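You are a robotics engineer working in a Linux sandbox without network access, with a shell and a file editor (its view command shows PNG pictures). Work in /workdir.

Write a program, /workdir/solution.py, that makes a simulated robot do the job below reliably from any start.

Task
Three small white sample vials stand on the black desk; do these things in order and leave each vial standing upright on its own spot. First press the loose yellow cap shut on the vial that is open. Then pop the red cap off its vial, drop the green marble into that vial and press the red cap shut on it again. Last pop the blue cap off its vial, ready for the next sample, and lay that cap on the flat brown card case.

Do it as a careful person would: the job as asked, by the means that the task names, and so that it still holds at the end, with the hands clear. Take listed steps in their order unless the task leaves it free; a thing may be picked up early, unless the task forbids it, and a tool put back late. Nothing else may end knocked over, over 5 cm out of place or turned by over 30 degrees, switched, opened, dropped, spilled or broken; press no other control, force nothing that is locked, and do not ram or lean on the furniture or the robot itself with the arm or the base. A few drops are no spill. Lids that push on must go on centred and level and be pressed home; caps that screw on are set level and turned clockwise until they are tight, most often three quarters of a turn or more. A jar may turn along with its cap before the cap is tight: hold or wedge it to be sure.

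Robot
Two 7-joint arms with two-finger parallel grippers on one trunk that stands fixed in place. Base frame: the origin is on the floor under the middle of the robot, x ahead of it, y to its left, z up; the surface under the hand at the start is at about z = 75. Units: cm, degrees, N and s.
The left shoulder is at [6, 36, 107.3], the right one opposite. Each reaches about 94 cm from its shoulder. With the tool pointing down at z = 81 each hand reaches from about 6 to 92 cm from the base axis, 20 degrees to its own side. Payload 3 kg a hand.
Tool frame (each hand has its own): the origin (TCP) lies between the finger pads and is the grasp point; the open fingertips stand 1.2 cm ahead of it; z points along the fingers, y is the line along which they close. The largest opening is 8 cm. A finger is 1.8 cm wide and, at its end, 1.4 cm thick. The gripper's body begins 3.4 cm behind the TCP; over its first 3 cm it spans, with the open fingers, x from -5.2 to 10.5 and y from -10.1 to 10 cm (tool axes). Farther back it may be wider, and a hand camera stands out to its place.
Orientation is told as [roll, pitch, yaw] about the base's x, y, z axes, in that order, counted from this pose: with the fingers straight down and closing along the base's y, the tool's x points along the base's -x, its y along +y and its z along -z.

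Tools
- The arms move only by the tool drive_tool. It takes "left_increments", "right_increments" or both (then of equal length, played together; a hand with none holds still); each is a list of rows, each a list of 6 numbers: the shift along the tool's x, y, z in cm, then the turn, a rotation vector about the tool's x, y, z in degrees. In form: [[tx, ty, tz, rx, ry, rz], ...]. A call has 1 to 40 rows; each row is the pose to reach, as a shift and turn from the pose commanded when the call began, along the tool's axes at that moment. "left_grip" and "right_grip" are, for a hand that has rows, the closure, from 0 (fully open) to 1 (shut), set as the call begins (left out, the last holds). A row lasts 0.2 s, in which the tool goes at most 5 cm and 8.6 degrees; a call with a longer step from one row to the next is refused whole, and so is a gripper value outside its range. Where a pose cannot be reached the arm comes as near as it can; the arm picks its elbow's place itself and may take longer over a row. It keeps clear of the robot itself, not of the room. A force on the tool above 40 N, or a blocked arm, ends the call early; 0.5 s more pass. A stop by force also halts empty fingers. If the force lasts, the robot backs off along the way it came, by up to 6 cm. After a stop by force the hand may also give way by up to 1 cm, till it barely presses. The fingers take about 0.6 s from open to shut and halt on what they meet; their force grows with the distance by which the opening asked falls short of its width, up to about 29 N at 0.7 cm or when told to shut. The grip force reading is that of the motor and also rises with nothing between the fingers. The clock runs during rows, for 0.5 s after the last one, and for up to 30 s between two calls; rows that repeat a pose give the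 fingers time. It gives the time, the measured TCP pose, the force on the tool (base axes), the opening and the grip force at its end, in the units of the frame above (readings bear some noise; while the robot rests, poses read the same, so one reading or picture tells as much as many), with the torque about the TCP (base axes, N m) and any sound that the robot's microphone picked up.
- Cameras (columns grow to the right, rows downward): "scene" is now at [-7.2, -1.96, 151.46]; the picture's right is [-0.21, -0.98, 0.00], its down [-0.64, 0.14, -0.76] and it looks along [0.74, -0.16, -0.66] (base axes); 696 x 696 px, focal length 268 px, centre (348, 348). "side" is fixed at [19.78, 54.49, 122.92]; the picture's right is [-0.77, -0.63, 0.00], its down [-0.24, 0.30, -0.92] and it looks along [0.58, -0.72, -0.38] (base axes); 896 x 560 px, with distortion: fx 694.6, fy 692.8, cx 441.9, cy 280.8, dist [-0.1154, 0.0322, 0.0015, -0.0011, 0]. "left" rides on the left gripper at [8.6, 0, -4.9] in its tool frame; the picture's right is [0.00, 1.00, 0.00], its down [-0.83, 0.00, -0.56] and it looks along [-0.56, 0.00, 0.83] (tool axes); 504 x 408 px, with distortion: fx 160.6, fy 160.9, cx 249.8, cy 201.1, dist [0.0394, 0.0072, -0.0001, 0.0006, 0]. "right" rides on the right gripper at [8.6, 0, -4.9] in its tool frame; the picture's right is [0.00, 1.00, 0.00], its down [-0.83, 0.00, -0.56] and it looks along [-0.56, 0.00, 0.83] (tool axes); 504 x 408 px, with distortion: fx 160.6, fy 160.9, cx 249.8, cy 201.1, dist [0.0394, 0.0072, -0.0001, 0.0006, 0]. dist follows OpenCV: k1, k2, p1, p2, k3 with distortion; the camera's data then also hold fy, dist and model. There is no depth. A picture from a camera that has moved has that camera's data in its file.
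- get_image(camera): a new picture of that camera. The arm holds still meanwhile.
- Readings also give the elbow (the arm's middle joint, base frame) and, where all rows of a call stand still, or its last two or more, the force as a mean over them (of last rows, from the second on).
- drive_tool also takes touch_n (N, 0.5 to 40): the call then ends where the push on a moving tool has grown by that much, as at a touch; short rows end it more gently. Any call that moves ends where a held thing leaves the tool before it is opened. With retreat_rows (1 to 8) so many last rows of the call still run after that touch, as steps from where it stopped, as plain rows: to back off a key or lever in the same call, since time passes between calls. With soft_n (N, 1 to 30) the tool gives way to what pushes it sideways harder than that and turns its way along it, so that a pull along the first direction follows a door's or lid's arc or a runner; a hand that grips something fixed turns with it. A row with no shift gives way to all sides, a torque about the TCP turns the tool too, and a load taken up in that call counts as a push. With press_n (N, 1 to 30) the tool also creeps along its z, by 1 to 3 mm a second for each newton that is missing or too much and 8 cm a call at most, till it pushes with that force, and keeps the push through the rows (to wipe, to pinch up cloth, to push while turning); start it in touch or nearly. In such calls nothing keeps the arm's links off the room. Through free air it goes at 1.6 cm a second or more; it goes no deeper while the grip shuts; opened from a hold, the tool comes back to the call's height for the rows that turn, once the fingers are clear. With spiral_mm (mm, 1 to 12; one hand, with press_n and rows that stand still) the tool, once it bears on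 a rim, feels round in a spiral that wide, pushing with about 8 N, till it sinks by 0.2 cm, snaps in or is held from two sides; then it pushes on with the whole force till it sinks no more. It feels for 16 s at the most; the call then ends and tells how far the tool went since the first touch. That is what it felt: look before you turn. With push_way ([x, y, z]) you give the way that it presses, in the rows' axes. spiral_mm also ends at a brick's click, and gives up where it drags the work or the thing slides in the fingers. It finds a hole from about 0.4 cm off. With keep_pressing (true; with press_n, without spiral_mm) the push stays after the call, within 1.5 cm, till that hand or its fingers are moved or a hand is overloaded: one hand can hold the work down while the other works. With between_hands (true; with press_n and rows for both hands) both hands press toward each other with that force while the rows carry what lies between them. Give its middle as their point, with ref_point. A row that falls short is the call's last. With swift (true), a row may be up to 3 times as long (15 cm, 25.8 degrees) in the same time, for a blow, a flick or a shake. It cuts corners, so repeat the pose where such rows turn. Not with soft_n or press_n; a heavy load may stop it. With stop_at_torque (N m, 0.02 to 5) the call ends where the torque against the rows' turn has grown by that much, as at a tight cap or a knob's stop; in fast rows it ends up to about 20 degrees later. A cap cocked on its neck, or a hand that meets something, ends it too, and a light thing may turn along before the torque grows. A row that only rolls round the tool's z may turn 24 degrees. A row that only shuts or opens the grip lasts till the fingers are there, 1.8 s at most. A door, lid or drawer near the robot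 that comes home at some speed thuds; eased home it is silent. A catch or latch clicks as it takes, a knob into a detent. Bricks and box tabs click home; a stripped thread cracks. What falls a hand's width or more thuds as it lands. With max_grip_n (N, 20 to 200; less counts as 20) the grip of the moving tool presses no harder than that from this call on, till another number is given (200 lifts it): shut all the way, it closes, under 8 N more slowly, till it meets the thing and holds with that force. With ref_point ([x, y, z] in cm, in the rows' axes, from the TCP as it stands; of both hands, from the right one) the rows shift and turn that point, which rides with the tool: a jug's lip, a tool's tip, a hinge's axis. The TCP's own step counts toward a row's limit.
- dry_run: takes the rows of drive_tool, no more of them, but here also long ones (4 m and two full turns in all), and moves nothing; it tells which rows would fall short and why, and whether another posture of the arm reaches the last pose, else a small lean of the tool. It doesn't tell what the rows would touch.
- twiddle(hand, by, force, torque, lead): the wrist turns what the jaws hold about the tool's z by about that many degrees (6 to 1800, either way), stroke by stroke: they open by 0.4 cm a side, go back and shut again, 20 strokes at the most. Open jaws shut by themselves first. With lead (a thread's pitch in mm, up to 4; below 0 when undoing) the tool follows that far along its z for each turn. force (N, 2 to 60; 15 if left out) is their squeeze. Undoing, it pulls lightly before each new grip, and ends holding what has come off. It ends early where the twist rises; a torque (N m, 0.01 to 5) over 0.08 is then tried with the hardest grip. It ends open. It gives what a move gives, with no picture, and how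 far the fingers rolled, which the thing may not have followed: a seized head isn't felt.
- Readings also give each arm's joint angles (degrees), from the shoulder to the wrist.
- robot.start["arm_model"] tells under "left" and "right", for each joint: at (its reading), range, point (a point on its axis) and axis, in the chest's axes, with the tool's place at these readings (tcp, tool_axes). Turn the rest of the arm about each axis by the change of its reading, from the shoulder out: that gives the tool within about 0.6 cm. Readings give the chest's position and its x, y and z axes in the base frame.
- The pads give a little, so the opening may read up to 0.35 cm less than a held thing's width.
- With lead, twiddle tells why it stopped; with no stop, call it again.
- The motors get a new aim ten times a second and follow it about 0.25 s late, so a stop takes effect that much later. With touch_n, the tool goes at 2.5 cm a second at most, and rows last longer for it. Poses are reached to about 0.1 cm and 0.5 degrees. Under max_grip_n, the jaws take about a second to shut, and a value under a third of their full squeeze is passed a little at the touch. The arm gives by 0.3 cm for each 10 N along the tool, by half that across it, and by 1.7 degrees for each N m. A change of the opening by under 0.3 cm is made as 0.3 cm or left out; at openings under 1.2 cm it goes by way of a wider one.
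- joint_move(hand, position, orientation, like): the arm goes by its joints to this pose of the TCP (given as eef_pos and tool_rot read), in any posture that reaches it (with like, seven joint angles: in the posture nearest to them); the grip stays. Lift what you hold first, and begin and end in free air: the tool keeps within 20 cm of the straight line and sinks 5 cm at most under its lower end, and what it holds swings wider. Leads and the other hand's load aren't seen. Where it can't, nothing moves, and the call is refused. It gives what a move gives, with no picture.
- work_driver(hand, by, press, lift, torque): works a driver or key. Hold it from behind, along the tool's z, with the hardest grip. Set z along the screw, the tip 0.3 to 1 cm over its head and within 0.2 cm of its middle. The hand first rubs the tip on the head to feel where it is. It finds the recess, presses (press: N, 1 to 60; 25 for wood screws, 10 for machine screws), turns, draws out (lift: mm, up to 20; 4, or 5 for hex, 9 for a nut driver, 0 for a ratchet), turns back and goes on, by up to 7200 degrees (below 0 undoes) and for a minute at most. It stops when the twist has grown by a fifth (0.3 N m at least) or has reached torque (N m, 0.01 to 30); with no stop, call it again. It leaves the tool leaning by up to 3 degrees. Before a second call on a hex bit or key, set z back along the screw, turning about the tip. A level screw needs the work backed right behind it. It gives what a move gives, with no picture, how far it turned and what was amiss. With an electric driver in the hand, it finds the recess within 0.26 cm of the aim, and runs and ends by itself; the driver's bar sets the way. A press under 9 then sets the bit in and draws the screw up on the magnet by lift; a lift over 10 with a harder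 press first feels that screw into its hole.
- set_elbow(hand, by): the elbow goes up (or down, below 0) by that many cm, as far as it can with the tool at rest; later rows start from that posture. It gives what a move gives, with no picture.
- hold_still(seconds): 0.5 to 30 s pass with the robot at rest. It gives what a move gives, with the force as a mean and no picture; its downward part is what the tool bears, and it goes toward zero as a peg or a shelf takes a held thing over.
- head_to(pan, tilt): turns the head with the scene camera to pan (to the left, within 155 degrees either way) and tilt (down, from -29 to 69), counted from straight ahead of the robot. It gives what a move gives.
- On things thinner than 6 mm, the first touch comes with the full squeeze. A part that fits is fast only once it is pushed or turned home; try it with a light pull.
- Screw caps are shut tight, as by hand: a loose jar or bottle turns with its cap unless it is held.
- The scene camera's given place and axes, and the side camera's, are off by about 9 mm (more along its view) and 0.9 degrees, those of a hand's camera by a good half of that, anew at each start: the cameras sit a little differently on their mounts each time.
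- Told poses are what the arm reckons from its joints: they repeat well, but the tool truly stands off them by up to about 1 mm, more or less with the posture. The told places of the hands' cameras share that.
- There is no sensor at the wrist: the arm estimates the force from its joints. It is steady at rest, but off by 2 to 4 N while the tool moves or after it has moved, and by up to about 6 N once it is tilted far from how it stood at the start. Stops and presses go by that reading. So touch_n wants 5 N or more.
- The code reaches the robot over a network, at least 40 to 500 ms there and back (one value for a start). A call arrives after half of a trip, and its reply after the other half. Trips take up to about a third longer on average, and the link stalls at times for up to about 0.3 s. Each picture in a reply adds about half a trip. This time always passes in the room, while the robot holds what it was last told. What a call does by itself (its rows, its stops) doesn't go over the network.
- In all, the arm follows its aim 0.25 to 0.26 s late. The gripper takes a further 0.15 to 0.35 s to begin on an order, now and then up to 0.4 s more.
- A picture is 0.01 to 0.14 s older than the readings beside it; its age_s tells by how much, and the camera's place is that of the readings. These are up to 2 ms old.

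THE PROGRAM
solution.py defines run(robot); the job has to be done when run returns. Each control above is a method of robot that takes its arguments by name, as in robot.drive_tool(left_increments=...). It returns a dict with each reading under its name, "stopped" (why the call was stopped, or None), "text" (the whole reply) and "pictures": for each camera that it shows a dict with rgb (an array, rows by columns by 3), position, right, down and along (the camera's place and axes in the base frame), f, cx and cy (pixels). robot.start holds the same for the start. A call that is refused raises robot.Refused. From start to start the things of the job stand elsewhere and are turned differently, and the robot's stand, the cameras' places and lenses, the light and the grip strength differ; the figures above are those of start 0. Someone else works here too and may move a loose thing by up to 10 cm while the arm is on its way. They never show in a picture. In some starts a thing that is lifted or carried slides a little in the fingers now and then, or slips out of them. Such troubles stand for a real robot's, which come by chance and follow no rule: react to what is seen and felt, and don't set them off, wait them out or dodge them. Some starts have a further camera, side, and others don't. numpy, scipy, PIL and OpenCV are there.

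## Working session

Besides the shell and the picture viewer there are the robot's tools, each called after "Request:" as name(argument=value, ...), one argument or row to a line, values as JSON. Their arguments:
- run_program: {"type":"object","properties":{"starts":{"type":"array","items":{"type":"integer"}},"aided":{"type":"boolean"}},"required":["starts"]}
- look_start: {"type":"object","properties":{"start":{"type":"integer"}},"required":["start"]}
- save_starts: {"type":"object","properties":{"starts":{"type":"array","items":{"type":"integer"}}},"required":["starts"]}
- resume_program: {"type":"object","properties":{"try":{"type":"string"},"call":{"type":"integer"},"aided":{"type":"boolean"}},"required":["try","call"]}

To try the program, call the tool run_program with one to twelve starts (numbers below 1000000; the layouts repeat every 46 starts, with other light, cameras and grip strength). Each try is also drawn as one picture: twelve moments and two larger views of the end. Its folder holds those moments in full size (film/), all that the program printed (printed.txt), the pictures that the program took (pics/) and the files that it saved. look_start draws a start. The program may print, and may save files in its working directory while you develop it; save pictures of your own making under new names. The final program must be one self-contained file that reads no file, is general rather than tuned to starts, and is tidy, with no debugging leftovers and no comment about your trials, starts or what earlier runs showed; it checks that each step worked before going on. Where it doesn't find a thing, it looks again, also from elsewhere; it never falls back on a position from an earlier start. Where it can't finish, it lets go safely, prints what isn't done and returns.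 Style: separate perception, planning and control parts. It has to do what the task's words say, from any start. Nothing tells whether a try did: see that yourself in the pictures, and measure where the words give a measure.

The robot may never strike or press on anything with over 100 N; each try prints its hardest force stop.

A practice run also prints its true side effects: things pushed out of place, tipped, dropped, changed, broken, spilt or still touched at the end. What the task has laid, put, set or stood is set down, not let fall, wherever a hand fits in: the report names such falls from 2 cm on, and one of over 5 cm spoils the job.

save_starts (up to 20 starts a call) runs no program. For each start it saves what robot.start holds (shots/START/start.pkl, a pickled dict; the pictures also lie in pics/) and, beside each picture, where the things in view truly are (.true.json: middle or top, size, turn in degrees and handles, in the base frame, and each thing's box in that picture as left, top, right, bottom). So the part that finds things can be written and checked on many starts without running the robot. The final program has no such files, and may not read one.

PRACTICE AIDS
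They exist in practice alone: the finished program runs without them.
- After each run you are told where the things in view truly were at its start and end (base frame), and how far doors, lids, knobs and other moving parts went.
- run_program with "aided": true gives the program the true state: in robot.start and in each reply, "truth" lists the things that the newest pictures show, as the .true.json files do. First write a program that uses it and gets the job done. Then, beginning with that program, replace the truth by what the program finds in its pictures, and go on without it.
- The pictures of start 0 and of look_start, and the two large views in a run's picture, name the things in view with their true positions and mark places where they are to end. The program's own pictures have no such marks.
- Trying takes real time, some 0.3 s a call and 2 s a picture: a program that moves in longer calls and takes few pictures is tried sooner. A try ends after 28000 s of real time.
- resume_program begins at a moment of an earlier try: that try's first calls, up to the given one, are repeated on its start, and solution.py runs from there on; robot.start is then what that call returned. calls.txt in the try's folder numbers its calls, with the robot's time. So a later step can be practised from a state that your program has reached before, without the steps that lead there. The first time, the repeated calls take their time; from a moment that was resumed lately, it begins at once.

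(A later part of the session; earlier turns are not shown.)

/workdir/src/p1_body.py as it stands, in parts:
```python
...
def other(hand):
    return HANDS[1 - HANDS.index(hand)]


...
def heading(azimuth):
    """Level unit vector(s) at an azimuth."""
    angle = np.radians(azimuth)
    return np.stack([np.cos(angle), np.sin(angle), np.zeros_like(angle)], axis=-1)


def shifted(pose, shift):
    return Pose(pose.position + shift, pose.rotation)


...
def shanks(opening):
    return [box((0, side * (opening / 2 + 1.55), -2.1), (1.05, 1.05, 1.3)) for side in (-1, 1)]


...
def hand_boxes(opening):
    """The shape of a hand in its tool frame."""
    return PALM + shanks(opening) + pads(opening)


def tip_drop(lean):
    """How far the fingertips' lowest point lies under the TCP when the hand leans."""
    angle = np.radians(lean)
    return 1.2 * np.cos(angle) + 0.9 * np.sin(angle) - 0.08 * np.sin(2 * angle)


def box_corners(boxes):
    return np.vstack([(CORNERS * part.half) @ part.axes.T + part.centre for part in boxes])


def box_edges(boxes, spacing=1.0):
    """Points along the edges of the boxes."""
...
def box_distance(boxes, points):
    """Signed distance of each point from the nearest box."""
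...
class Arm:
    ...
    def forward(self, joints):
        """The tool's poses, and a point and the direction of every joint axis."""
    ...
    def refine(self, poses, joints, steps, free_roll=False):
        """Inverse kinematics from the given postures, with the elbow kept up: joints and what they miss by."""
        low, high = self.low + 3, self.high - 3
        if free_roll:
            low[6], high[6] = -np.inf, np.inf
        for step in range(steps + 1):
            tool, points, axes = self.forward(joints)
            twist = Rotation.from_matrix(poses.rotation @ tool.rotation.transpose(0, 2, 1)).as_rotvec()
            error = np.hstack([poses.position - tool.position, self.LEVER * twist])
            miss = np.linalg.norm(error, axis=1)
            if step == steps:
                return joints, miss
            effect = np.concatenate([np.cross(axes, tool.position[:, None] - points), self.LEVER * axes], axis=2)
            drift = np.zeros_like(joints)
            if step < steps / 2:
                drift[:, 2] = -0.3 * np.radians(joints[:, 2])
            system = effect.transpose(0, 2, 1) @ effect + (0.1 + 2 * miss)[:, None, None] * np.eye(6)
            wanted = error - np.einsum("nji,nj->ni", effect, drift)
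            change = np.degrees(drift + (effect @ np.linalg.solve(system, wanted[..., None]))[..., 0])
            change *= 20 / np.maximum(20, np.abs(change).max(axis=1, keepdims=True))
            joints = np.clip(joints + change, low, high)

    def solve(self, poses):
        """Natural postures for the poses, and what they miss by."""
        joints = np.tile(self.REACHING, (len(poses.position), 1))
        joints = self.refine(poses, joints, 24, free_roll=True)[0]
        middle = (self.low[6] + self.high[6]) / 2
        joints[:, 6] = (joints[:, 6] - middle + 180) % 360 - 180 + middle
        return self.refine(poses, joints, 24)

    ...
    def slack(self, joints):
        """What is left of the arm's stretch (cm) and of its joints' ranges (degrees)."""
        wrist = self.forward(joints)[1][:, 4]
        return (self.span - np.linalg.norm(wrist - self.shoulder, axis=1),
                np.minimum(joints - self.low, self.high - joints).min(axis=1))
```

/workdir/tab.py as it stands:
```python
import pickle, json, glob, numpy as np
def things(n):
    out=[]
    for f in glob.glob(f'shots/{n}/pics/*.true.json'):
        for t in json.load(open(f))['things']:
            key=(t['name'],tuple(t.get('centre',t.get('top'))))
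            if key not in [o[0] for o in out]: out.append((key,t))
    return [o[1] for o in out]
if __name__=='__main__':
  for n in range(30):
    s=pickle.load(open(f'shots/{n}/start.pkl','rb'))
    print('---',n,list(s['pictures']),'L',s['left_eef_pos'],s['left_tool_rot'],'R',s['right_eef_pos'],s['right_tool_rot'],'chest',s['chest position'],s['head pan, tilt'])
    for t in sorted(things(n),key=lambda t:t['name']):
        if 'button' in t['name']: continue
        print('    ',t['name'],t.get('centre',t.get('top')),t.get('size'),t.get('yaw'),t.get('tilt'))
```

View /workdir/v/a.png

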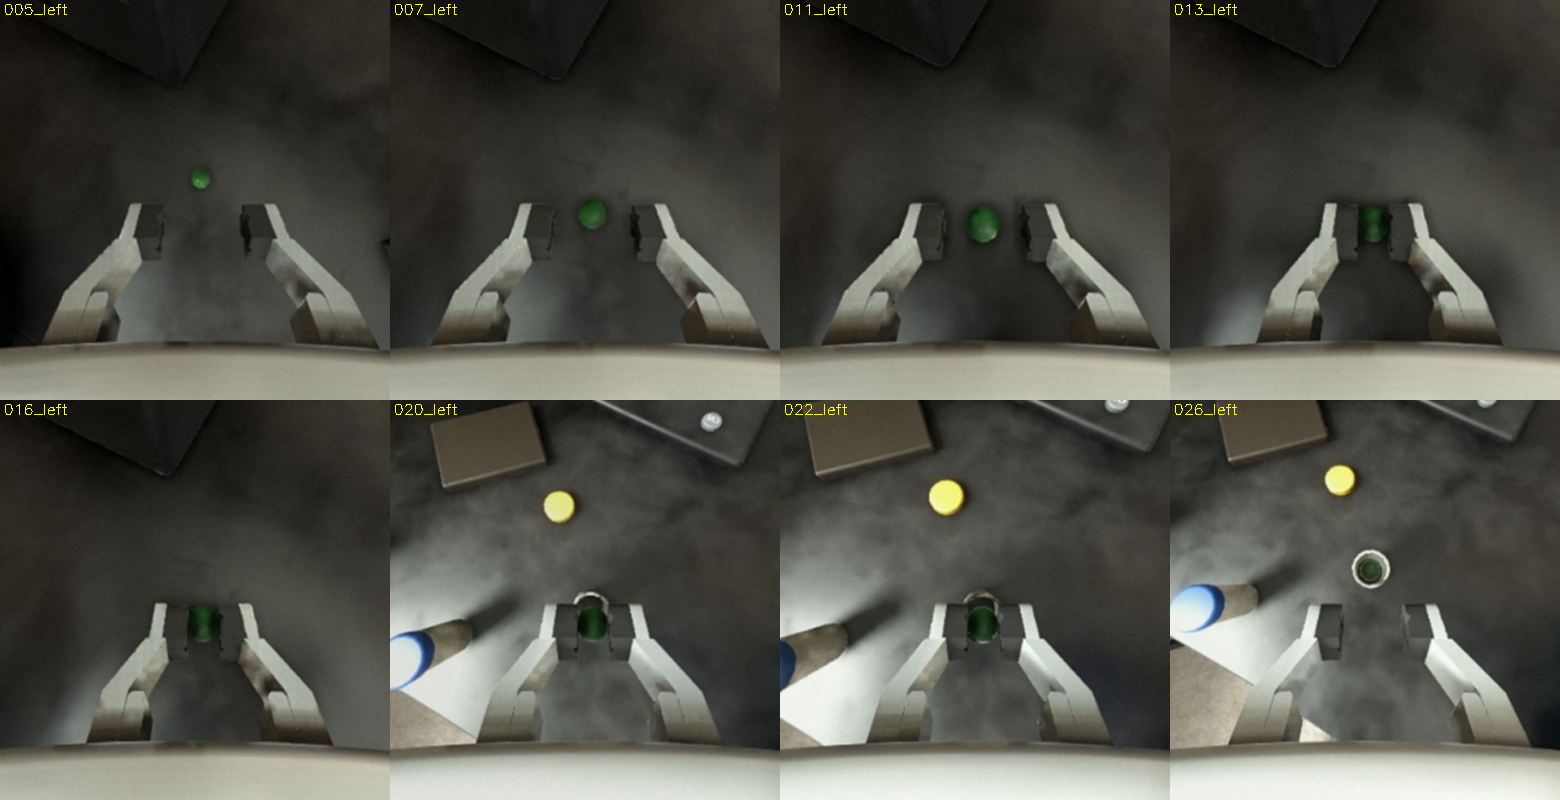

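View /workdir/runs/010_start18/film.png

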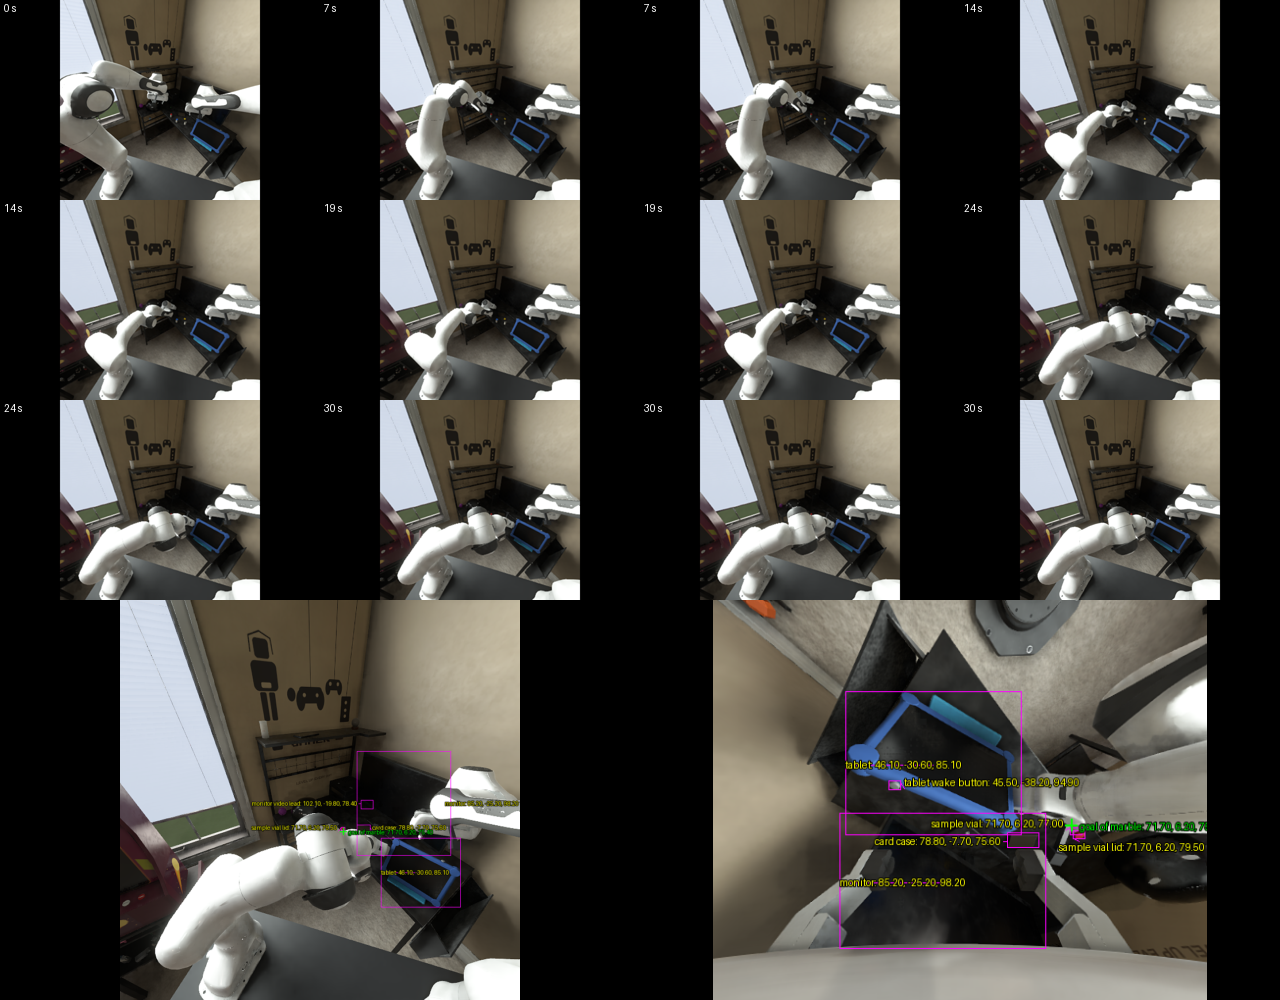

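```bash
cd /workdir
python - <<'E'
import pickle
s=pickle.load(open('shots/0/start.pkl','rb'))
print(s.keys()); print(s['arm_model']['left']['range'], s['arm_model']['right']['range'])
print({k:(v if k!='rgb' else v.shape) for k,v in s['pictures']['left'].items()})
print({k:(v if k!='rgb' else v.shape) for k,v in s['pictures']['scene'].items()})
from tab import things
for n in range(30):
    s=pickle.load(open(f'shots/{n}/start.pkl','rb'))
    T=things(n); 
    print(n,s['left_eef_pos'],s['left_tool_rot'],s['right_eef_pos'],s['right_tool_rot'],s['head pan, tilt'],[t['centre'][:2] for t in T if t['name']=='tablet'],len([t for t in T if 'vial' in t['name']]))
E
cut -c1-220 runs/008_start0/printed.txt | tail -32
```

```text
dict_keys(['stopped', 'text', 't', 'left_eef_pos', 'left_tool_rot', 'left_ft_force', 'left_ft_torque', 'left_width', 'left_grip_force', 'left_joint angles', 'left_elbow', 'right_eef_pos', 'right_tool_rot', 'right_ft_force', 'right_ft_torque', 'right_width', 'right_grip_force', 'right_joint angles', 'right_elbow', 'chest position', 'chest axes', 'head pan, tilt', 'pictures', 'arm_model'])
[[-164.0, 164.0], [-99.0, 99.0], [-164.0, 164.0], [6.0, 174.0], [-164.0, 164.0], [-33.0, 179.0], [-209.0, 119.0]] [[-164.0, 164.0], [-99.0, 99.0], [-164.0, 164.0], [6.0, 174.0], [-164.0, 164.0], [-33.0, 179.0], [-209.0, 119.0]]
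{'position': array([ 51.94,  24.68, 107.12]), 'right': array([-6.e-04,  1.e+00,  3.e-04]), 'down': array([8.263e-01, 4.000e-04, 5.632e-01]), 'along': array([ 5.632e-01,  6.000e-04, -8.263e-01]), 'f': 160.6, 'cx': 249.8, 'cy': 201.1, 'fy': 160.9, 'dist': array([ 0.0394,  0.0072, -0.0001,  0.0006,  0.    ]), 'model': 'radial', 'age_s': 0.03, 'rgb': (408, 504, 3)}
{'position': array([ -7.2 ,  -1.96, 151.46]), 'right': array([-0.2091, -0.9779,  0.    ]), 'down': array([-0.6407,  0.137 , -0.7554]), 'along': array([ 0.7387, -0.158 , -0.6552]), 'f': 268.0, 'cx': 348.0, 'cy': 348.0, 'age_s': 0.047, 'rgb': (696, 696, 3)}
0 [60.53, 24.74, 102.25] [0.0, 0.0, 0.0] [51.07, -24.76, 108.13] [0.0, 0.0, 0.0] [-12.1, 40.9] [[50.1, -26.8]] 6
1 [50.49, 20.33, 104.59] [0.0, 0.0, 0.0] [47.27, -25.83, 106.2] [0.0, 0.0, 0.0] [-9.1, 49.9] [[46.6, -30.3]] 6
2 [52.1, 27.48, 103.98] [0.1, 0.1, -0.1] [48.25, -20.21, 107.46] [0.0, 0.1, 0.0] [13.2, 49.6] [[46.6, -30.3]] 6
3 [49.82, 18.6, 110.14] [0.0, 0.0, 0.0] [51.74, -17.33, 109.97] [0.0, 0.0, 0.4] [0.5, 52.3] [[46.6, -30.3]] 6
4 [58.81, 17.9, 110.37] [0.0, 0.0, 0.0] [59.31, -30.99, 106.8] [0.0, 0.0, 0.0] [7.1, 48.7] [[50.1, -33.9]] 6
5 [61.66, 24.3, 108.02] [0.0, -0.1, 0.0] [53.04, -19.98, 108.45] [0.0, 0.0, -0.1] [3.5, 48.3] [[50.1, -33.9]] 6
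6 [60.77, 29.93, 109.58] [0.0, 0.0, 0.0] [48.29, -21.84, 108.08] [0.0, 0.0, 0.0] [-4.2, 36.4] [[50.1, -26.8]] 6
7 [48.5, 17.53, 109.36] [0.0, 0.0, 0.0] [55.69, -23.22, 107.91] [0.0, -0.1, 0.1] [13.6, 50.5] [[50.1, -26.8]] 6
8 [47.04, 24.96, 109.44] [0.0, 0.0, -0.1] [62.74, -25.24, 105.1] [0.0, 0.1, 0.0] [2.4, 49.7] [[46.6, -30.3]] 6
9 [63.73, 28.04, 106.68] [0.0, 0.0, 0.0] [60.4, -19.29, 109.47] [0.0, 0.0, 0.1] [2.1, 38.3] [[43.0, -26.8]] 6
10 [55.21, 30.08, 100.78] [0.0, 0.0, 0.0] [54.78, -19.95, 101.99] [0.0, 0.0, 0.0] [7.0, 36.7] [[46.6, -23.3]] 6
11 [62.36, 18.16, 108.42] [0.0, 0.0, 0.1] [51.06, -28.13, 102.24] [0.0, 0.0, 0.0] [9.5, 51.6] [[50.1, -33.9]] 6
12 [52.9, 19.75, 104.1] [0.0, 0.0, 0.0] [52.47, -18.54, 100.66] [0.0, 0.0, 0.0] [-7.9, 44.9] [[46.6, -30.3]] 6
13 [57.5, 23.34, 102.84] [0.0, -0.1, 0.0] [55.39, -25.94, 107.77] [0.0, 0.0, 0.0] [-12.6, 55.2] [[46.6, -30.3]] 6
14 [61.01, 15.75, 109.87] [0.0, 0.0, 0.0] [51.68, -36.47, 102.66] [0.0, 0.1, 0.1] [-3.7, 42.5] [[46.6, -37.4]] 6
15 [65.15, 22.01, 107.35] [0.0, 0.1, 0.0] [52.29, -20.53, 104.5] [0.0, 0.0, 0.0] [0.9, 35.3] [[46.6, -30.3]] 6
16 [53.17, 27.89, 102.93] [0.0, 0.0, 0.0] [60.45, -23.59, 103.85] [0.0, 0.0, 0.0] [-4.9, 33.6] [[50.1, -26.8]] 6
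17 [54.52, 17.61, 100.76] [0.0, 0.0, 0.0] [56.01, -26.15, 103.97] [0.0, 0.0, 0.0] [-9.5, 45.1] [[46.6, -30.3]] 6
18 [54.96, 20.42, 108.05] [0.0, 0.0, 0.0] [49.62, -16.11, 103.97] [0.0, 0.0, 0.0] [14.6, 33.7] [[46.6, -30.3]] 6
19 [50.54, 16.64, 108.52] [-0.1, 0.0, 0.1] [46.3, -23.09, 100.91] [0.0, 0.0, 0.0] [-4.7, 41.7] [[46.6, -30.3]] 6
20 [55.25, 24.52, 101.79] [0.0, 0.0, 0.0] [45.63, -16.66, 100.85] [0.0, 0.0, 0.0] [-11.3, 47.7] [[43.0, -26.8]] 6
21 [57.24, 26.48, 108.75] [0.0, 0.0, 0.0] [63.53, -25.72, 102.95] [0.0, 0.1, 0.0] [13.2, 54.0] [[46.6, -30.3]] 6
22 [49.05, 21.18, 102.6] [0.0, 0.1, -0.1] [43.58, -21.31, 106.88] [0.0, -0.1, 0.1] [12.9, 39.3] [[43.0, -26.8]] 6
23 [47.03, 22.18, 107.16] [0.0, 0.0, 0.0] [61.82, -30.07, 108.45] [0.0, 0.0, 0.0] [-10.1, 43.4] [[50.1, -33.9]] 6
24 [60.45, 25.41, 105.98] [0.0, 0.0, 0.0] [42.14, -24.02, 108.68] [0.0, 0.0, 0.0] [-17.6, 36.1] [[46.6, -30.3]] 5
25 [63.17, 19.34, 104.11] [0.0, 0.0, 0.0] [61.2, -28.68, 107.14] [0.0, -0.1, 0.0] [-16.3, 45.7] [[46.6, -37.4]] 6
26 [64.62, 26.61, 107.04] [0.0, -0.1, 0.0] [58.69, -33.98, 101.22] [0.0, 0.0, 0.0] [8.6, 47.6] [[50.1, -33.9]] 6
27 [54.98, 26.14, 107.02] [0.0, 0.0, 0.0] [60.84, -20.52, 108.86] [0.0, 0.0, 0.1] [-6.8, 55.7] [[46.6, -23.3]] 6
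28 [59.21, 27.66, 109.27] [0.0, 0.0, 0.0] [55.15, -23.24, 107.41] [0.0, -0.1, 0.0] [8.1, 41.8] [[53.6, -30.3]] 6
29 [47.68, 19.7, 102.62] [0.0, 0.0, 0.0] [57.16, -21.41, 105.62] [0.0, 0.0, 0.0] [-15.2, 31.2] [[50.1, -26.8]] 6
[([75.0, 9.8, 77.0], 0, [75.0, 79.0]), ([75.4, 10.0, 79.4], 0, [79.0, 79.9])]
[([74.9, 9.8, 77.0], 0, [75.0, 79.0]), ([75.3, 9.9, 80.2], 0, [79.7, 80.7])]
off 0.2
   0.3 [ 0.1 -0.   0.2] [0.6, -0.1, 1.2] 2.42 None []
   0.1 [0.1 0.  0.1] [1.3, 0.6, 1.4] 2.42 None []
   -0.1 [0.2 0.  0. ] [1.0, 0.7, 3.6] 2.42 None []
   -0.3 [0.2 0.  0. ] [0.4, 0.2, 7.3] 2.42 None []
   -0.5 [0.2 0.  0. ] [0.2, 1.1, 10.0] 2.42 None []
   -0.7 [0.3 0.  0. ] [-0.2, -0.5, 13.3] 2.42 None []
   -0.9 [0.3 0.  0. ] [-0.1, 0.6, 16.5] 2.42 None []
[([74.9, 9.8, 77.0], 0, [75.0, 79.0]), ([75.3, 10.0, 79.4], 0, [79.0, 79.9])]
[([74.8, 9.7, 77.0], 0, [75.0, 79.0]), ([75.2, 9.9, 80.2], 0, [79.7, 80.6])]
off 0.1
   0.3 [0.1 0.  0.3] [1.9, -0.2, -0.6] 2.42 None []
   0.1 [0.1 0.  0. ] [1.9, -0.2, -0.5] 2.42 None []
   -0.1 [ 0.1 -0.  -0. ] [2.2, 0.2, 1.3] 2.42 None []
   -0.3 [ 0.1 -0.  -0. ] [1.3, -0.6, 4.6] 2.42 None []
   -0.5 [ 0.2 -0.  -0.1] [1.9, -1.0, 7.4] 2.42 None []
   -0.7 [ 0.2  0.  -0. ] [0.8, -1.6, 11.3] 2.42 None []
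   -0.9 [0.2 0.1 0. ] [0.2, -1.9, 13.9] 2.42 None []
[([74.9, 9.7, 77.0], 0, [75.0, 79.0]), ([75.2, 10.0, 79.4], 0, [79.0, 79.9])]
[([74.8, 9.5, 77.0], 0, [75.0, 79.0]), ([75.1, 9.9, 80.2], 1, [79.7, 80.7])]
off 0
   0.3 [-0.1  0.   0.2] [0.3, -1.9, 1.8] 2.42 None []
   0.1 [-0.1  0.   0. ] [0.7, -2.0, 1.0] 2.42 None []
   -0.1 [-0.1  0.   0. ] [0.8, -1.5, 3.1] 2.42 None []
   -0.3 [-0.  0. -0.] [0.5, -1.9, 6.9] 2.42 None []
   -0.5 [0. 0. 0.] [0.4, -1.6, 9.6] 2.42 None []
   -0.7 [0.1 0.  0. ] [1.4, -1.6, 11.9] 2.42 None []
   -0.9 [ 0.1  0.1 -0. ] [0.4, -2.3, 15.0] 2.42 None []
[([74.9, 9.6, 77.0], 0, [75.0, 79.0]), ([75.1, 10.0, 79.4], 0, [79.0, 79.9])]
[([74.8, 9.5, 77.0], 0, [75.0, 79.0]), ([75.0, 10.0, 80.2], 0, [79.7, 80.6])]
```

```bash
cd /workdir; cat > src/p0_head.py <<'E'
"""Sample vials: shut the yellow cap, put the marble under the red one, lay the blue one on the card case.

The file has five parts: the robot's body (kinematics and shape), perception, planning, control
and the job itself. Units are cm, degrees and N; places are in the base frame unless said otherwise.
"""
import itertools
from collections import namedtuple

import cv2
import numpy as np
from scipy.optimize import least_squares
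from scipy.spatial import ConvexHull
from scipy.spatial.transform import Rotation

HANDS = ("left", "right")
COLOURS = ("yellow", "red", "blue")
UP = np.array([0.0, 0.0, 1.0])
LEVEL = np.array([1.0, 1.0, 0.0])

Shape = namedtuple("Shape", "radius height")
SHAPES = {"vial": Shape(1.2, 4.0), "cap": Shape(1.3, 0.9), "marble": Shape(0.8, 1.6)}
CARD_SIZE = np.array([6.5, 9.0, 1.2])
DESK_HEIGHT = 75.0


class Setback(Exception):
    """A step did not go as planned; it may work when tried afresh."""


def shape_of(name):
    return SHAPES[name.split()[-1]]


E
cat > src/p3_plan.py <<'E'
# ======================================================================================
# Planning
# ======================================================================================

Stance = namedtuple("Stance", "hand pose joints")
Load = namedtuple("Load", "name centre lean")   # a held thing: centre in the tool frame, lean that keeps it level

FINGER_ROOM = 2.0     # by how much the open fingers are wider than what they take
DESK_GAP = 0.12       # between the fingertips and what a thing stands on
HOVER = 6.5           # height over a grip from which the hand comes down
BACK_OFF = 6.0        # distance from which the hand that holds a vial slides in
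PEEK = 3.5            # how far a load stands back from its goal so that the camera sees both


def attitude(facing, lean):
    """Tool rotation(s) with the camera toward an azimuth. A positive lean brings the camera on top."""
    ahead, angle = heading(facing), np.radians(lean)[..., None]
    x, z = ahead * np.cos(angle) + UP * np.sin(angle), ahead * np.sin(angle) - UP * np.cos(angle)
    return np.stack([x, np.cross(z, x), z], axis=-1)


def ahead_of(rotation):
    """The level direction that the hand faces."""
    return np.cross(UP, rotation[..., 1])


def lean_of(rotation):
    return np.degrees(np.arcsin(rotation[..., 2, 0]))


def combinations(*values):
    return [grid.ravel() for grid in np.meshgrid(*values, indexing="ij")]


def opening_for(name):
    return 2 * shape_of(name).radius + FINGER_ROOM


def pinch(foot, facing, lean):
    """Poses that take a thing with the lowest part of the pads, just over the point that it stands on."""
    angle = np.radians(np.abs(lean))
    reach = 0.7 * np.sign(lean) * np.maximum(1.2 * np.sin(angle) - 0.9 * np.cos(angle), 0)
    rise = tip_drop(np.abs(lean)) + DESK_GAP
    return Pose(foot - heading(facing) * reach[:, None] + UP * rise[:, None], attitude(facing, lean))


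def resting_pose(load, foot, rotation):
    """The tool pose(s) at which the load just touches down at the foot point."""
    shape = shape_of(load.name)
    tilt = np.radians(np.abs(lean_of(rotation) - load.lean))
    rise = shape.height / 2 * np.cos(tilt) + shape.radius * np.sin(tilt)
    return Pose(foot + np.multiply.outer(rise, UP) - rotation @ load.centre, rotation)


def balls(centres, radius, comfort):
    """Obstacles as rows of centre, radius and the gap that is comfortable."""
    return np.column_stack([centres, np.broadcast_to(radius, len(centres)), np.full(len(centres), comfort)])


def cylinder_balls(centre, shape):
    core = min(shape.radius, shape.height / 2)
    axis = centre + np.outer(np.linspace(-1, 1, 4) * (shape.height / 2 - core), UP)
    rim = centre + UP * (shape.height / 2 - 0.2) + heading(np.arange(0, 360, 45)) * (shape.radius - 0.2)
    return np.vstack([balls(axis, core, 2.0), balls(rim, 0.3, 2.0)])


def card_points(centre, yaw, inset, spacing):
    """A grid of points over the card case, at the height of its centre."""
    ticks = [np.linspace(-half, half, 2 * int(np.ceil(half / spacing)) + 1) for half in CARD_SIZE[:2] / 2 - inset]
    across, lengthwise = combinations(*ticks)
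    return centre + np.outer(across, heading(yaw)) + np.outer(lengthwise, heading(yaw + 90))


def outside(hull, points):
    """How far the points lie outside a hull on the floor plan."""
    return (points[..., :2] @ hull.equations[:, :2].T + hull.equations[:, 2]).max(axis=-1)


def unease(gap, comfort):
    """Cost of passing something at a gap: nothing from the comfortable gap on, endless at a touch."""
    return np.where(gap > 0.15, 8 * np.maximum(1 - gap / comfort, 0) ** 2, np.inf)


class Planner:
    """Chooses hands, attitudes and routes that keep clear of the desk, the things and the other arm."""

    FACINGS = np.arange(-180.0, 180.0, 10.0)
    GRIP_LEANS = np.array([-24.0, -12.0, 0.0, 12.0, 24.0, 33.0, 41.0, 47.0, 52.0])
    HOLD_LEANS = np.array([52.0, 58.0])
    PULL_LEANS = np.array([58.0, 64.0, 70.0])
    HOLD_OFFSET = (0.6, 2.7)    # the TCP stands this far behind a held vial's axis and over the desk
    PALM_CORNERS = box_corners(PALM)

    def __init__(self, arms, scene):
        self.arms, self.scene = arms, scene

    # ---- what is in the way ----

    def obstacles(self, *ignored):
        """The things on the desk but the ignored ones."""
        parts = [balls(self.scene.tall, self.scene.TALL_RADIUS, 4.0)]
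        for name, centre in self.scene.places.items():
            if name == "card":
                parts.append(balls(card_points(centre - 0.25 * UP, self.scene.card_yaw, 0.5, 1.3), 1.0, 1.5))
            elif name not in ignored:
                parts.append(cylinder_balls(centre, shape_of(name)))
        return np.vstack(parts)

    def arm_balls(self, hand, joints):
        arm = self.arms[hand]
        pose = arm.pose(joints)
        shell = box_edges(hand_boxes(4.0), 2.5) @ pose.rotation.T + pose.position
        return np.vstack([balls(shell, 0.5, 2.0), balls(arm.links(joints[None])[0], arm.LINK_RADII, 2.0)])

    def familiar_ground(self):
        """The floor plan between the shoulders and the things of the job; furniture may stand beyond it."""
        corners = [arm.shoulder for arm in self.arms.values()] + list(self.scene.places.values())
        return ConvexHull(np.array(corners)[:, :2])

    def risk(self, hand, poses, joints, boxes, obstacles, caution=1.0):
        """Cost of each posture from its nearness to obstacles, to the desk and to unknown ground."""
        arm = self.arms[hand]
        links = arm.links(joints)
        palm = self.PALM_CORNERS @ poses.rotation.transpose(0, 2, 1) + poses.position[:, None]
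        centres, radii, comfort = obstacles[:, :3], obstacles[:, 3], obstacles[:, 4] * caution
        gaps = (np.linalg.norm(links[:, :, None] - centres, axis=-1) - arm.LINK_RADII[:, None]).min(axis=1)
        near = np.nonzero(np.linalg.norm(centres - poses.position[:, None], axis=-1) < 20 + radii + comfort)
        local = np.einsum("nji,nj->ni", poses.rotation[near[0]], centres[near[1]] - poses.position[near[0]])
        gaps[near] = np.minimum(gaps[near], box_distance(boxes, local))
        cost = unease(gaps - radii, comfort).max(axis=1, initial=0)
        cost += unease(palm[..., 2].min(axis=1) - self.scene.desk, 0.9 * caution)
        cost += unease((links[..., 2] - arm.LINK_RADII).min(axis=1) - self.scene.desk, 1.5 * caution)
        ground = self.familiar_ground()
        exposure = np.maximum(outside(ground, palm).max(axis=1), outside(ground, links[:, :2]).max(axis=1) + 5)
        return cost + 1.5 * (np.maximum(exposure, 0) / 10) ** 2

    def rate(self, hand, poses, detours, opening, obstacles):
        """Cost and posture for each pose; the worst of the pose and its shifts by the detours counts."""
        arm, boxes = self.arms[hand], hand_boxes(opening)
        joints = arm.solve(poses)[0]
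        costs = np.zeros(len(joints))
        for detour in [0.0] + detours:
            usable = np.isfinite(costs)
            if not usable.any():
                break
            moved = Pose((poses.position + detour)[usable], poses.rotation[usable])
            posture, miss = arm.refine(moved, joints[usable], 8)
            stretch, play = arm.slack(posture)
            cost = np.where(miss < 0.1, 4 * np.exp(-stretch / 0.8) + 4 * np.exp(-play / 6), np.inf)
            fit = np.isfinite(cost)
            cost[fit] += self.risk(hand, Pose(moved.position[fit], moved.rotation[fit]), posture[fit],
                                   boxes, obstacles)
            costs[usable] = np.maximum(costs[usable], cost)
        return costs, joints

    @staticmethod
    def best(options, purpose):
        """The cheapest stance of options that are (hand, costs, poses, joints)."""
        hand, costs, poses, joints = min(options, key=lambda option: option[1].min())
        index = costs.argmin()
        if not np.isfinite(costs[index]):
            raise Setback(f"no way to {purpose}")
        return Stance(hand, Pose(poses.position[index], poses.rotation[index]), joints[index])

    # ---- grips ----

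    def delivery_detours(self, rotations):
        return [UP * 2.5, UP * 2.5 - PEEK * ahead_of(rotations)]

    def pick(self, name, goals, vial=None):
        """The grip on a thing from which the same hand can bring it to one of the goals (foot points)."""
        facing, lean = combinations(self.FACINGS, self.GRIP_LEANS)
        shape, obstacles = shape_of(name), self.obstacles(name)
        grips = pinch(self.scene.places[name] - UP * shape.height / 2, facing, lean)
        options = []
        for hand in HANDS:
            costs, joints = self.rate(hand, grips, [UP * HOVER], opening_for(name), obstacles)
            onward = np.full(len(costs), np.inf)
            for goal in goals:
                puts = pinch(goal, facing, lean)
                put_costs, put_joints = self.rate(hand, puts, self.delivery_detours(puts.rotation),
                                                  opening_for(name), self.obstacles(name, vial))
                swing = 0.015 * np.abs(joints[:, None] - put_joints).max(axis=2)
                onward = np.minimum(onward, np.where(lean[:, None] == lean, put_costs + swing, np.inf).min(axis=1))
            poor_view = ((lean - 38) / 35) ** 2
            options.append((hand, costs + onward + poor_view, grips, joints))
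        return self.best(options, f"take the {name} to its place")

    def put(self, hand, load, goals, penalties, vial=None, tilts=(0.0,)):
        """The stance that brings a load down on one of the goals, and that goal."""
        index, facing, tilt = combinations(np.arange(len(goals)), self.FACINGS, tilts)
        rotations = attitude(facing, load.lean - tilt)
        poses = resting_pose(load, goals[index], rotations)
        costs, joints = self.rate(hand, poses, self.delivery_detours(rotations), opening_for(load.name),
                                  self.obstacles(load.name, vial))
        costs += penalties[index] + (tilt / 14) ** 2 + 0.015 * np.abs(joints - self.postures[hand]).max(axis=1)
        return self.best([(hand, costs, poses, joints)], f"put the {load.name} down"), goals[index[costs.argmin()]]

    def pop(self, colour):
        """Stances of the hand that holds a vial and of the one that pulls its cap, facing each other."""
        vial, cap = f"{colour} vial", f"{colour} cap"
        foot = self.scene.places[vial] - UP * SHAPES["vial"].height / 2
        obstacles = self.obstacles(vial, cap)
        hold_facing, hold_lean = combinations(np.arange(-180.0, 180.0, 5.0), self.HOLD_LEANS)
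        pull_facing, pull_lean = combinations(np.arange(-180.0, 180.0, 5.0), self.PULL_LEANS)
        back, height = self.HOLD_OFFSET
        holds = Pose(foot - back * heading(hold_facing) + height * UP, attitude(hold_facing, hold_lean))
        pulls = pinch(foot + UP * SHAPES["vial"].height, pull_facing, pull_lean)
        skew = (pull_facing - hold_facing[:, None]) % 360 - 180
        crowding = np.full(skew.shape, np.inf)
        gaps = {}
        for i, j in zip(*np.nonzero(np.abs(skew) <= 40)):
            key = (hold_lean[i], pull_lean[j], abs(skew[i, j]))
            if key not in gaps:
                gaps[key] = self.hand_gap(Pose(holds.position[i], holds.rotation[i]),
                                          Pose(pulls.position[j], pulls.rotation[j]))
            crowding[i, j] = unease(gaps[key], 2.0)
        options = []
        for holder in HANDS:
            retreat = -BACK_OFF * heading(hold_facing)
            hold_costs, hold_joints = self.rate(holder, holds, [retreat / 2, retreat, retreat + UP * HOVER],
                                                opening_for(vial), obstacles)
            pull_costs, pull_joints = self.rate(other(holder), pulls, [UP * HOVER], opening_for(cap), obstacles)
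            costs = hold_costs[:, None] + pull_costs + crowding
            i, j = np.unravel_index(costs.argmin(), costs.shape)
            options.append((costs[i, j], Stance(holder, Pose(holds.position[i], holds.rotation[i]), hold_joints[i]),
                            Stance(other(holder), Pose(pulls.position[j], pulls.rotation[j]), pull_joints[j])))
        cost, hold, pull = min(options, key=lambda option: option[0])
        if not np.isfinite(cost):
            raise Setback(f"no way to get both hands to the {vial}")
        return hold, pull

    @staticmethod
    def hand_gap(hold, pull):
        """The least gap between the two hands, pads left out, before and after a cap has come off."""
        boxes = PALM + shanks(opening_for("cap"))
        shell = box_edges(boxes)
        return min(box_distance(boxes, (shell @ a.rotation.T + a.position - b.position) @ b.rotation).min()
                   for raised in (pull, shifted(pull, UP * 1.5)) for a, b in ((hold, raised), (raised, hold)))

    # ---- places to put a cap ----

    def free_spots(self, name, near):
        """Foot points on the desk among the things, clear of all of them, and what speaks against each."""
        others = self.obstacles(name)
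        things = ConvexHull(np.array([centre[:2] for centre in self.scene.places.values()]))
        east, north = combinations(*[np.arange(-14.0, 14.1, 2.0)] * 2)
        spots = np.column_stack([near[0] + east, near[1] + north, np.full(len(east), self.scene.desk)])
        room = (np.linalg.norm(spots[:, None, :2] - others[:, :2], axis=2) - others[:, 3]).min(axis=1)
        penalties = unease(room - 2.5, 3.0) + unease(0.5 - outside(things, spots), 1.5) + np.hypot(east, north) / 6
        keep = np.argsort(penalties)[:14]
        return spots[keep], penalties[keep]

    def card_spots(self):
        """Foot points on the card case at which a cap lies wholly on it, and what speaks against each."""
        top = self.scene.places["card"] + UP * CARD_SIZE[2] / 2
        spots = card_points(top, self.scene.card_yaw, SHAPES["cap"].radius + 0.5, 1.5)
        return spots, np.linalg.norm(spots - top, axis=1) ** 2 / 3

    # ---- free motion ----

    def nearby(self, stance, shift):
        """The stance shifted, in the same kind of posture."""
        pose = shifted(stance.pose, shift)
        joints = self.arms[stance.hand].refine(Pose(pose.position[None], pose.rotation[None]), stance.joints[None], 12)
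        return Stance(stance.hand, pose, joints[0][0])

    def parking(self, hand):
        """A stance high up before the shoulder, out of the way of the work."""
        arm = self.arms[hand]
        position = arm.shoulder + [38.0, 5.0 * arm.inward, 2.0]
        joints = arm.solve(Pose(position[None], TOOL_DOWN[None]))[0][0]
        joints[6] = np.clip(self.postures[hand][6], arm.low[6] + 10, arm.high[6] - 10)
        return Stance(hand, arm.pose(joints), joints)

    def route(self, goal, opening, load=None):
        """Postures to pass on the way to a stance, moving straight from one to the next."""
        hand, arm = goal.hand, self.arms[goal.hand]
        boxes = hand_boxes(opening) + ([box(load.centre, [shape_of(load.name).radius] * 3)] if load else [])
        obstacles = np.vstack([self.obstacles(load and load.name),
                               self.arm_balls(other(hand), self.postures[other(hand)])])

        def leg_cost(start, end):
            count = int(np.abs(end - start).max() / 3) + 2
            joints = np.linspace(start, end, count)
            poses = arm.forward(joints)[0]
            risk = np.minimum(self.risk(hand, poses, joints, boxes, obstacles, caution=2.0), 1000)
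            return risk.max() + 0.03 * np.linalg.norm(np.diff(poses.position, axis=0), axis=1).sum(), risk.max()

        def lifts(stance):
            homeward = (arm.shoulder - stance.pose.position) * LEVEL
            homeward /= np.linalg.norm(homeward)
            raised = [self.nearby(stance, UP * up + homeward * back).joints
                      for up, back in ((0, 7), (6, 0), (12, 4), (20, 8), (24, 18))]
            return [(joints, leg_cost(stance.joints, joints)) for joints in [stance.joints] + raised]

        here = self.postures[hand]
        routes = []
        for (leave, first), (arrive, last) in itertools.product(lifts(Stance(hand, arm.pose(here), here)), lifts(goal)):
            legs = np.array([first, leg_cost(leave, arrive), last])
            worst = legs[:, 1].max()
            routes.append((worst + (legs[:, 0] - legs[:, 1]).sum(), [leave, arrive, goal.joints]))
        cost, postures = min(routes, key=lambda route: route[0])
        if cost >= 1000:
            raise Setback(f"no free way for the {hand} hand")
        return postures
E
```

```text
(no output)
```

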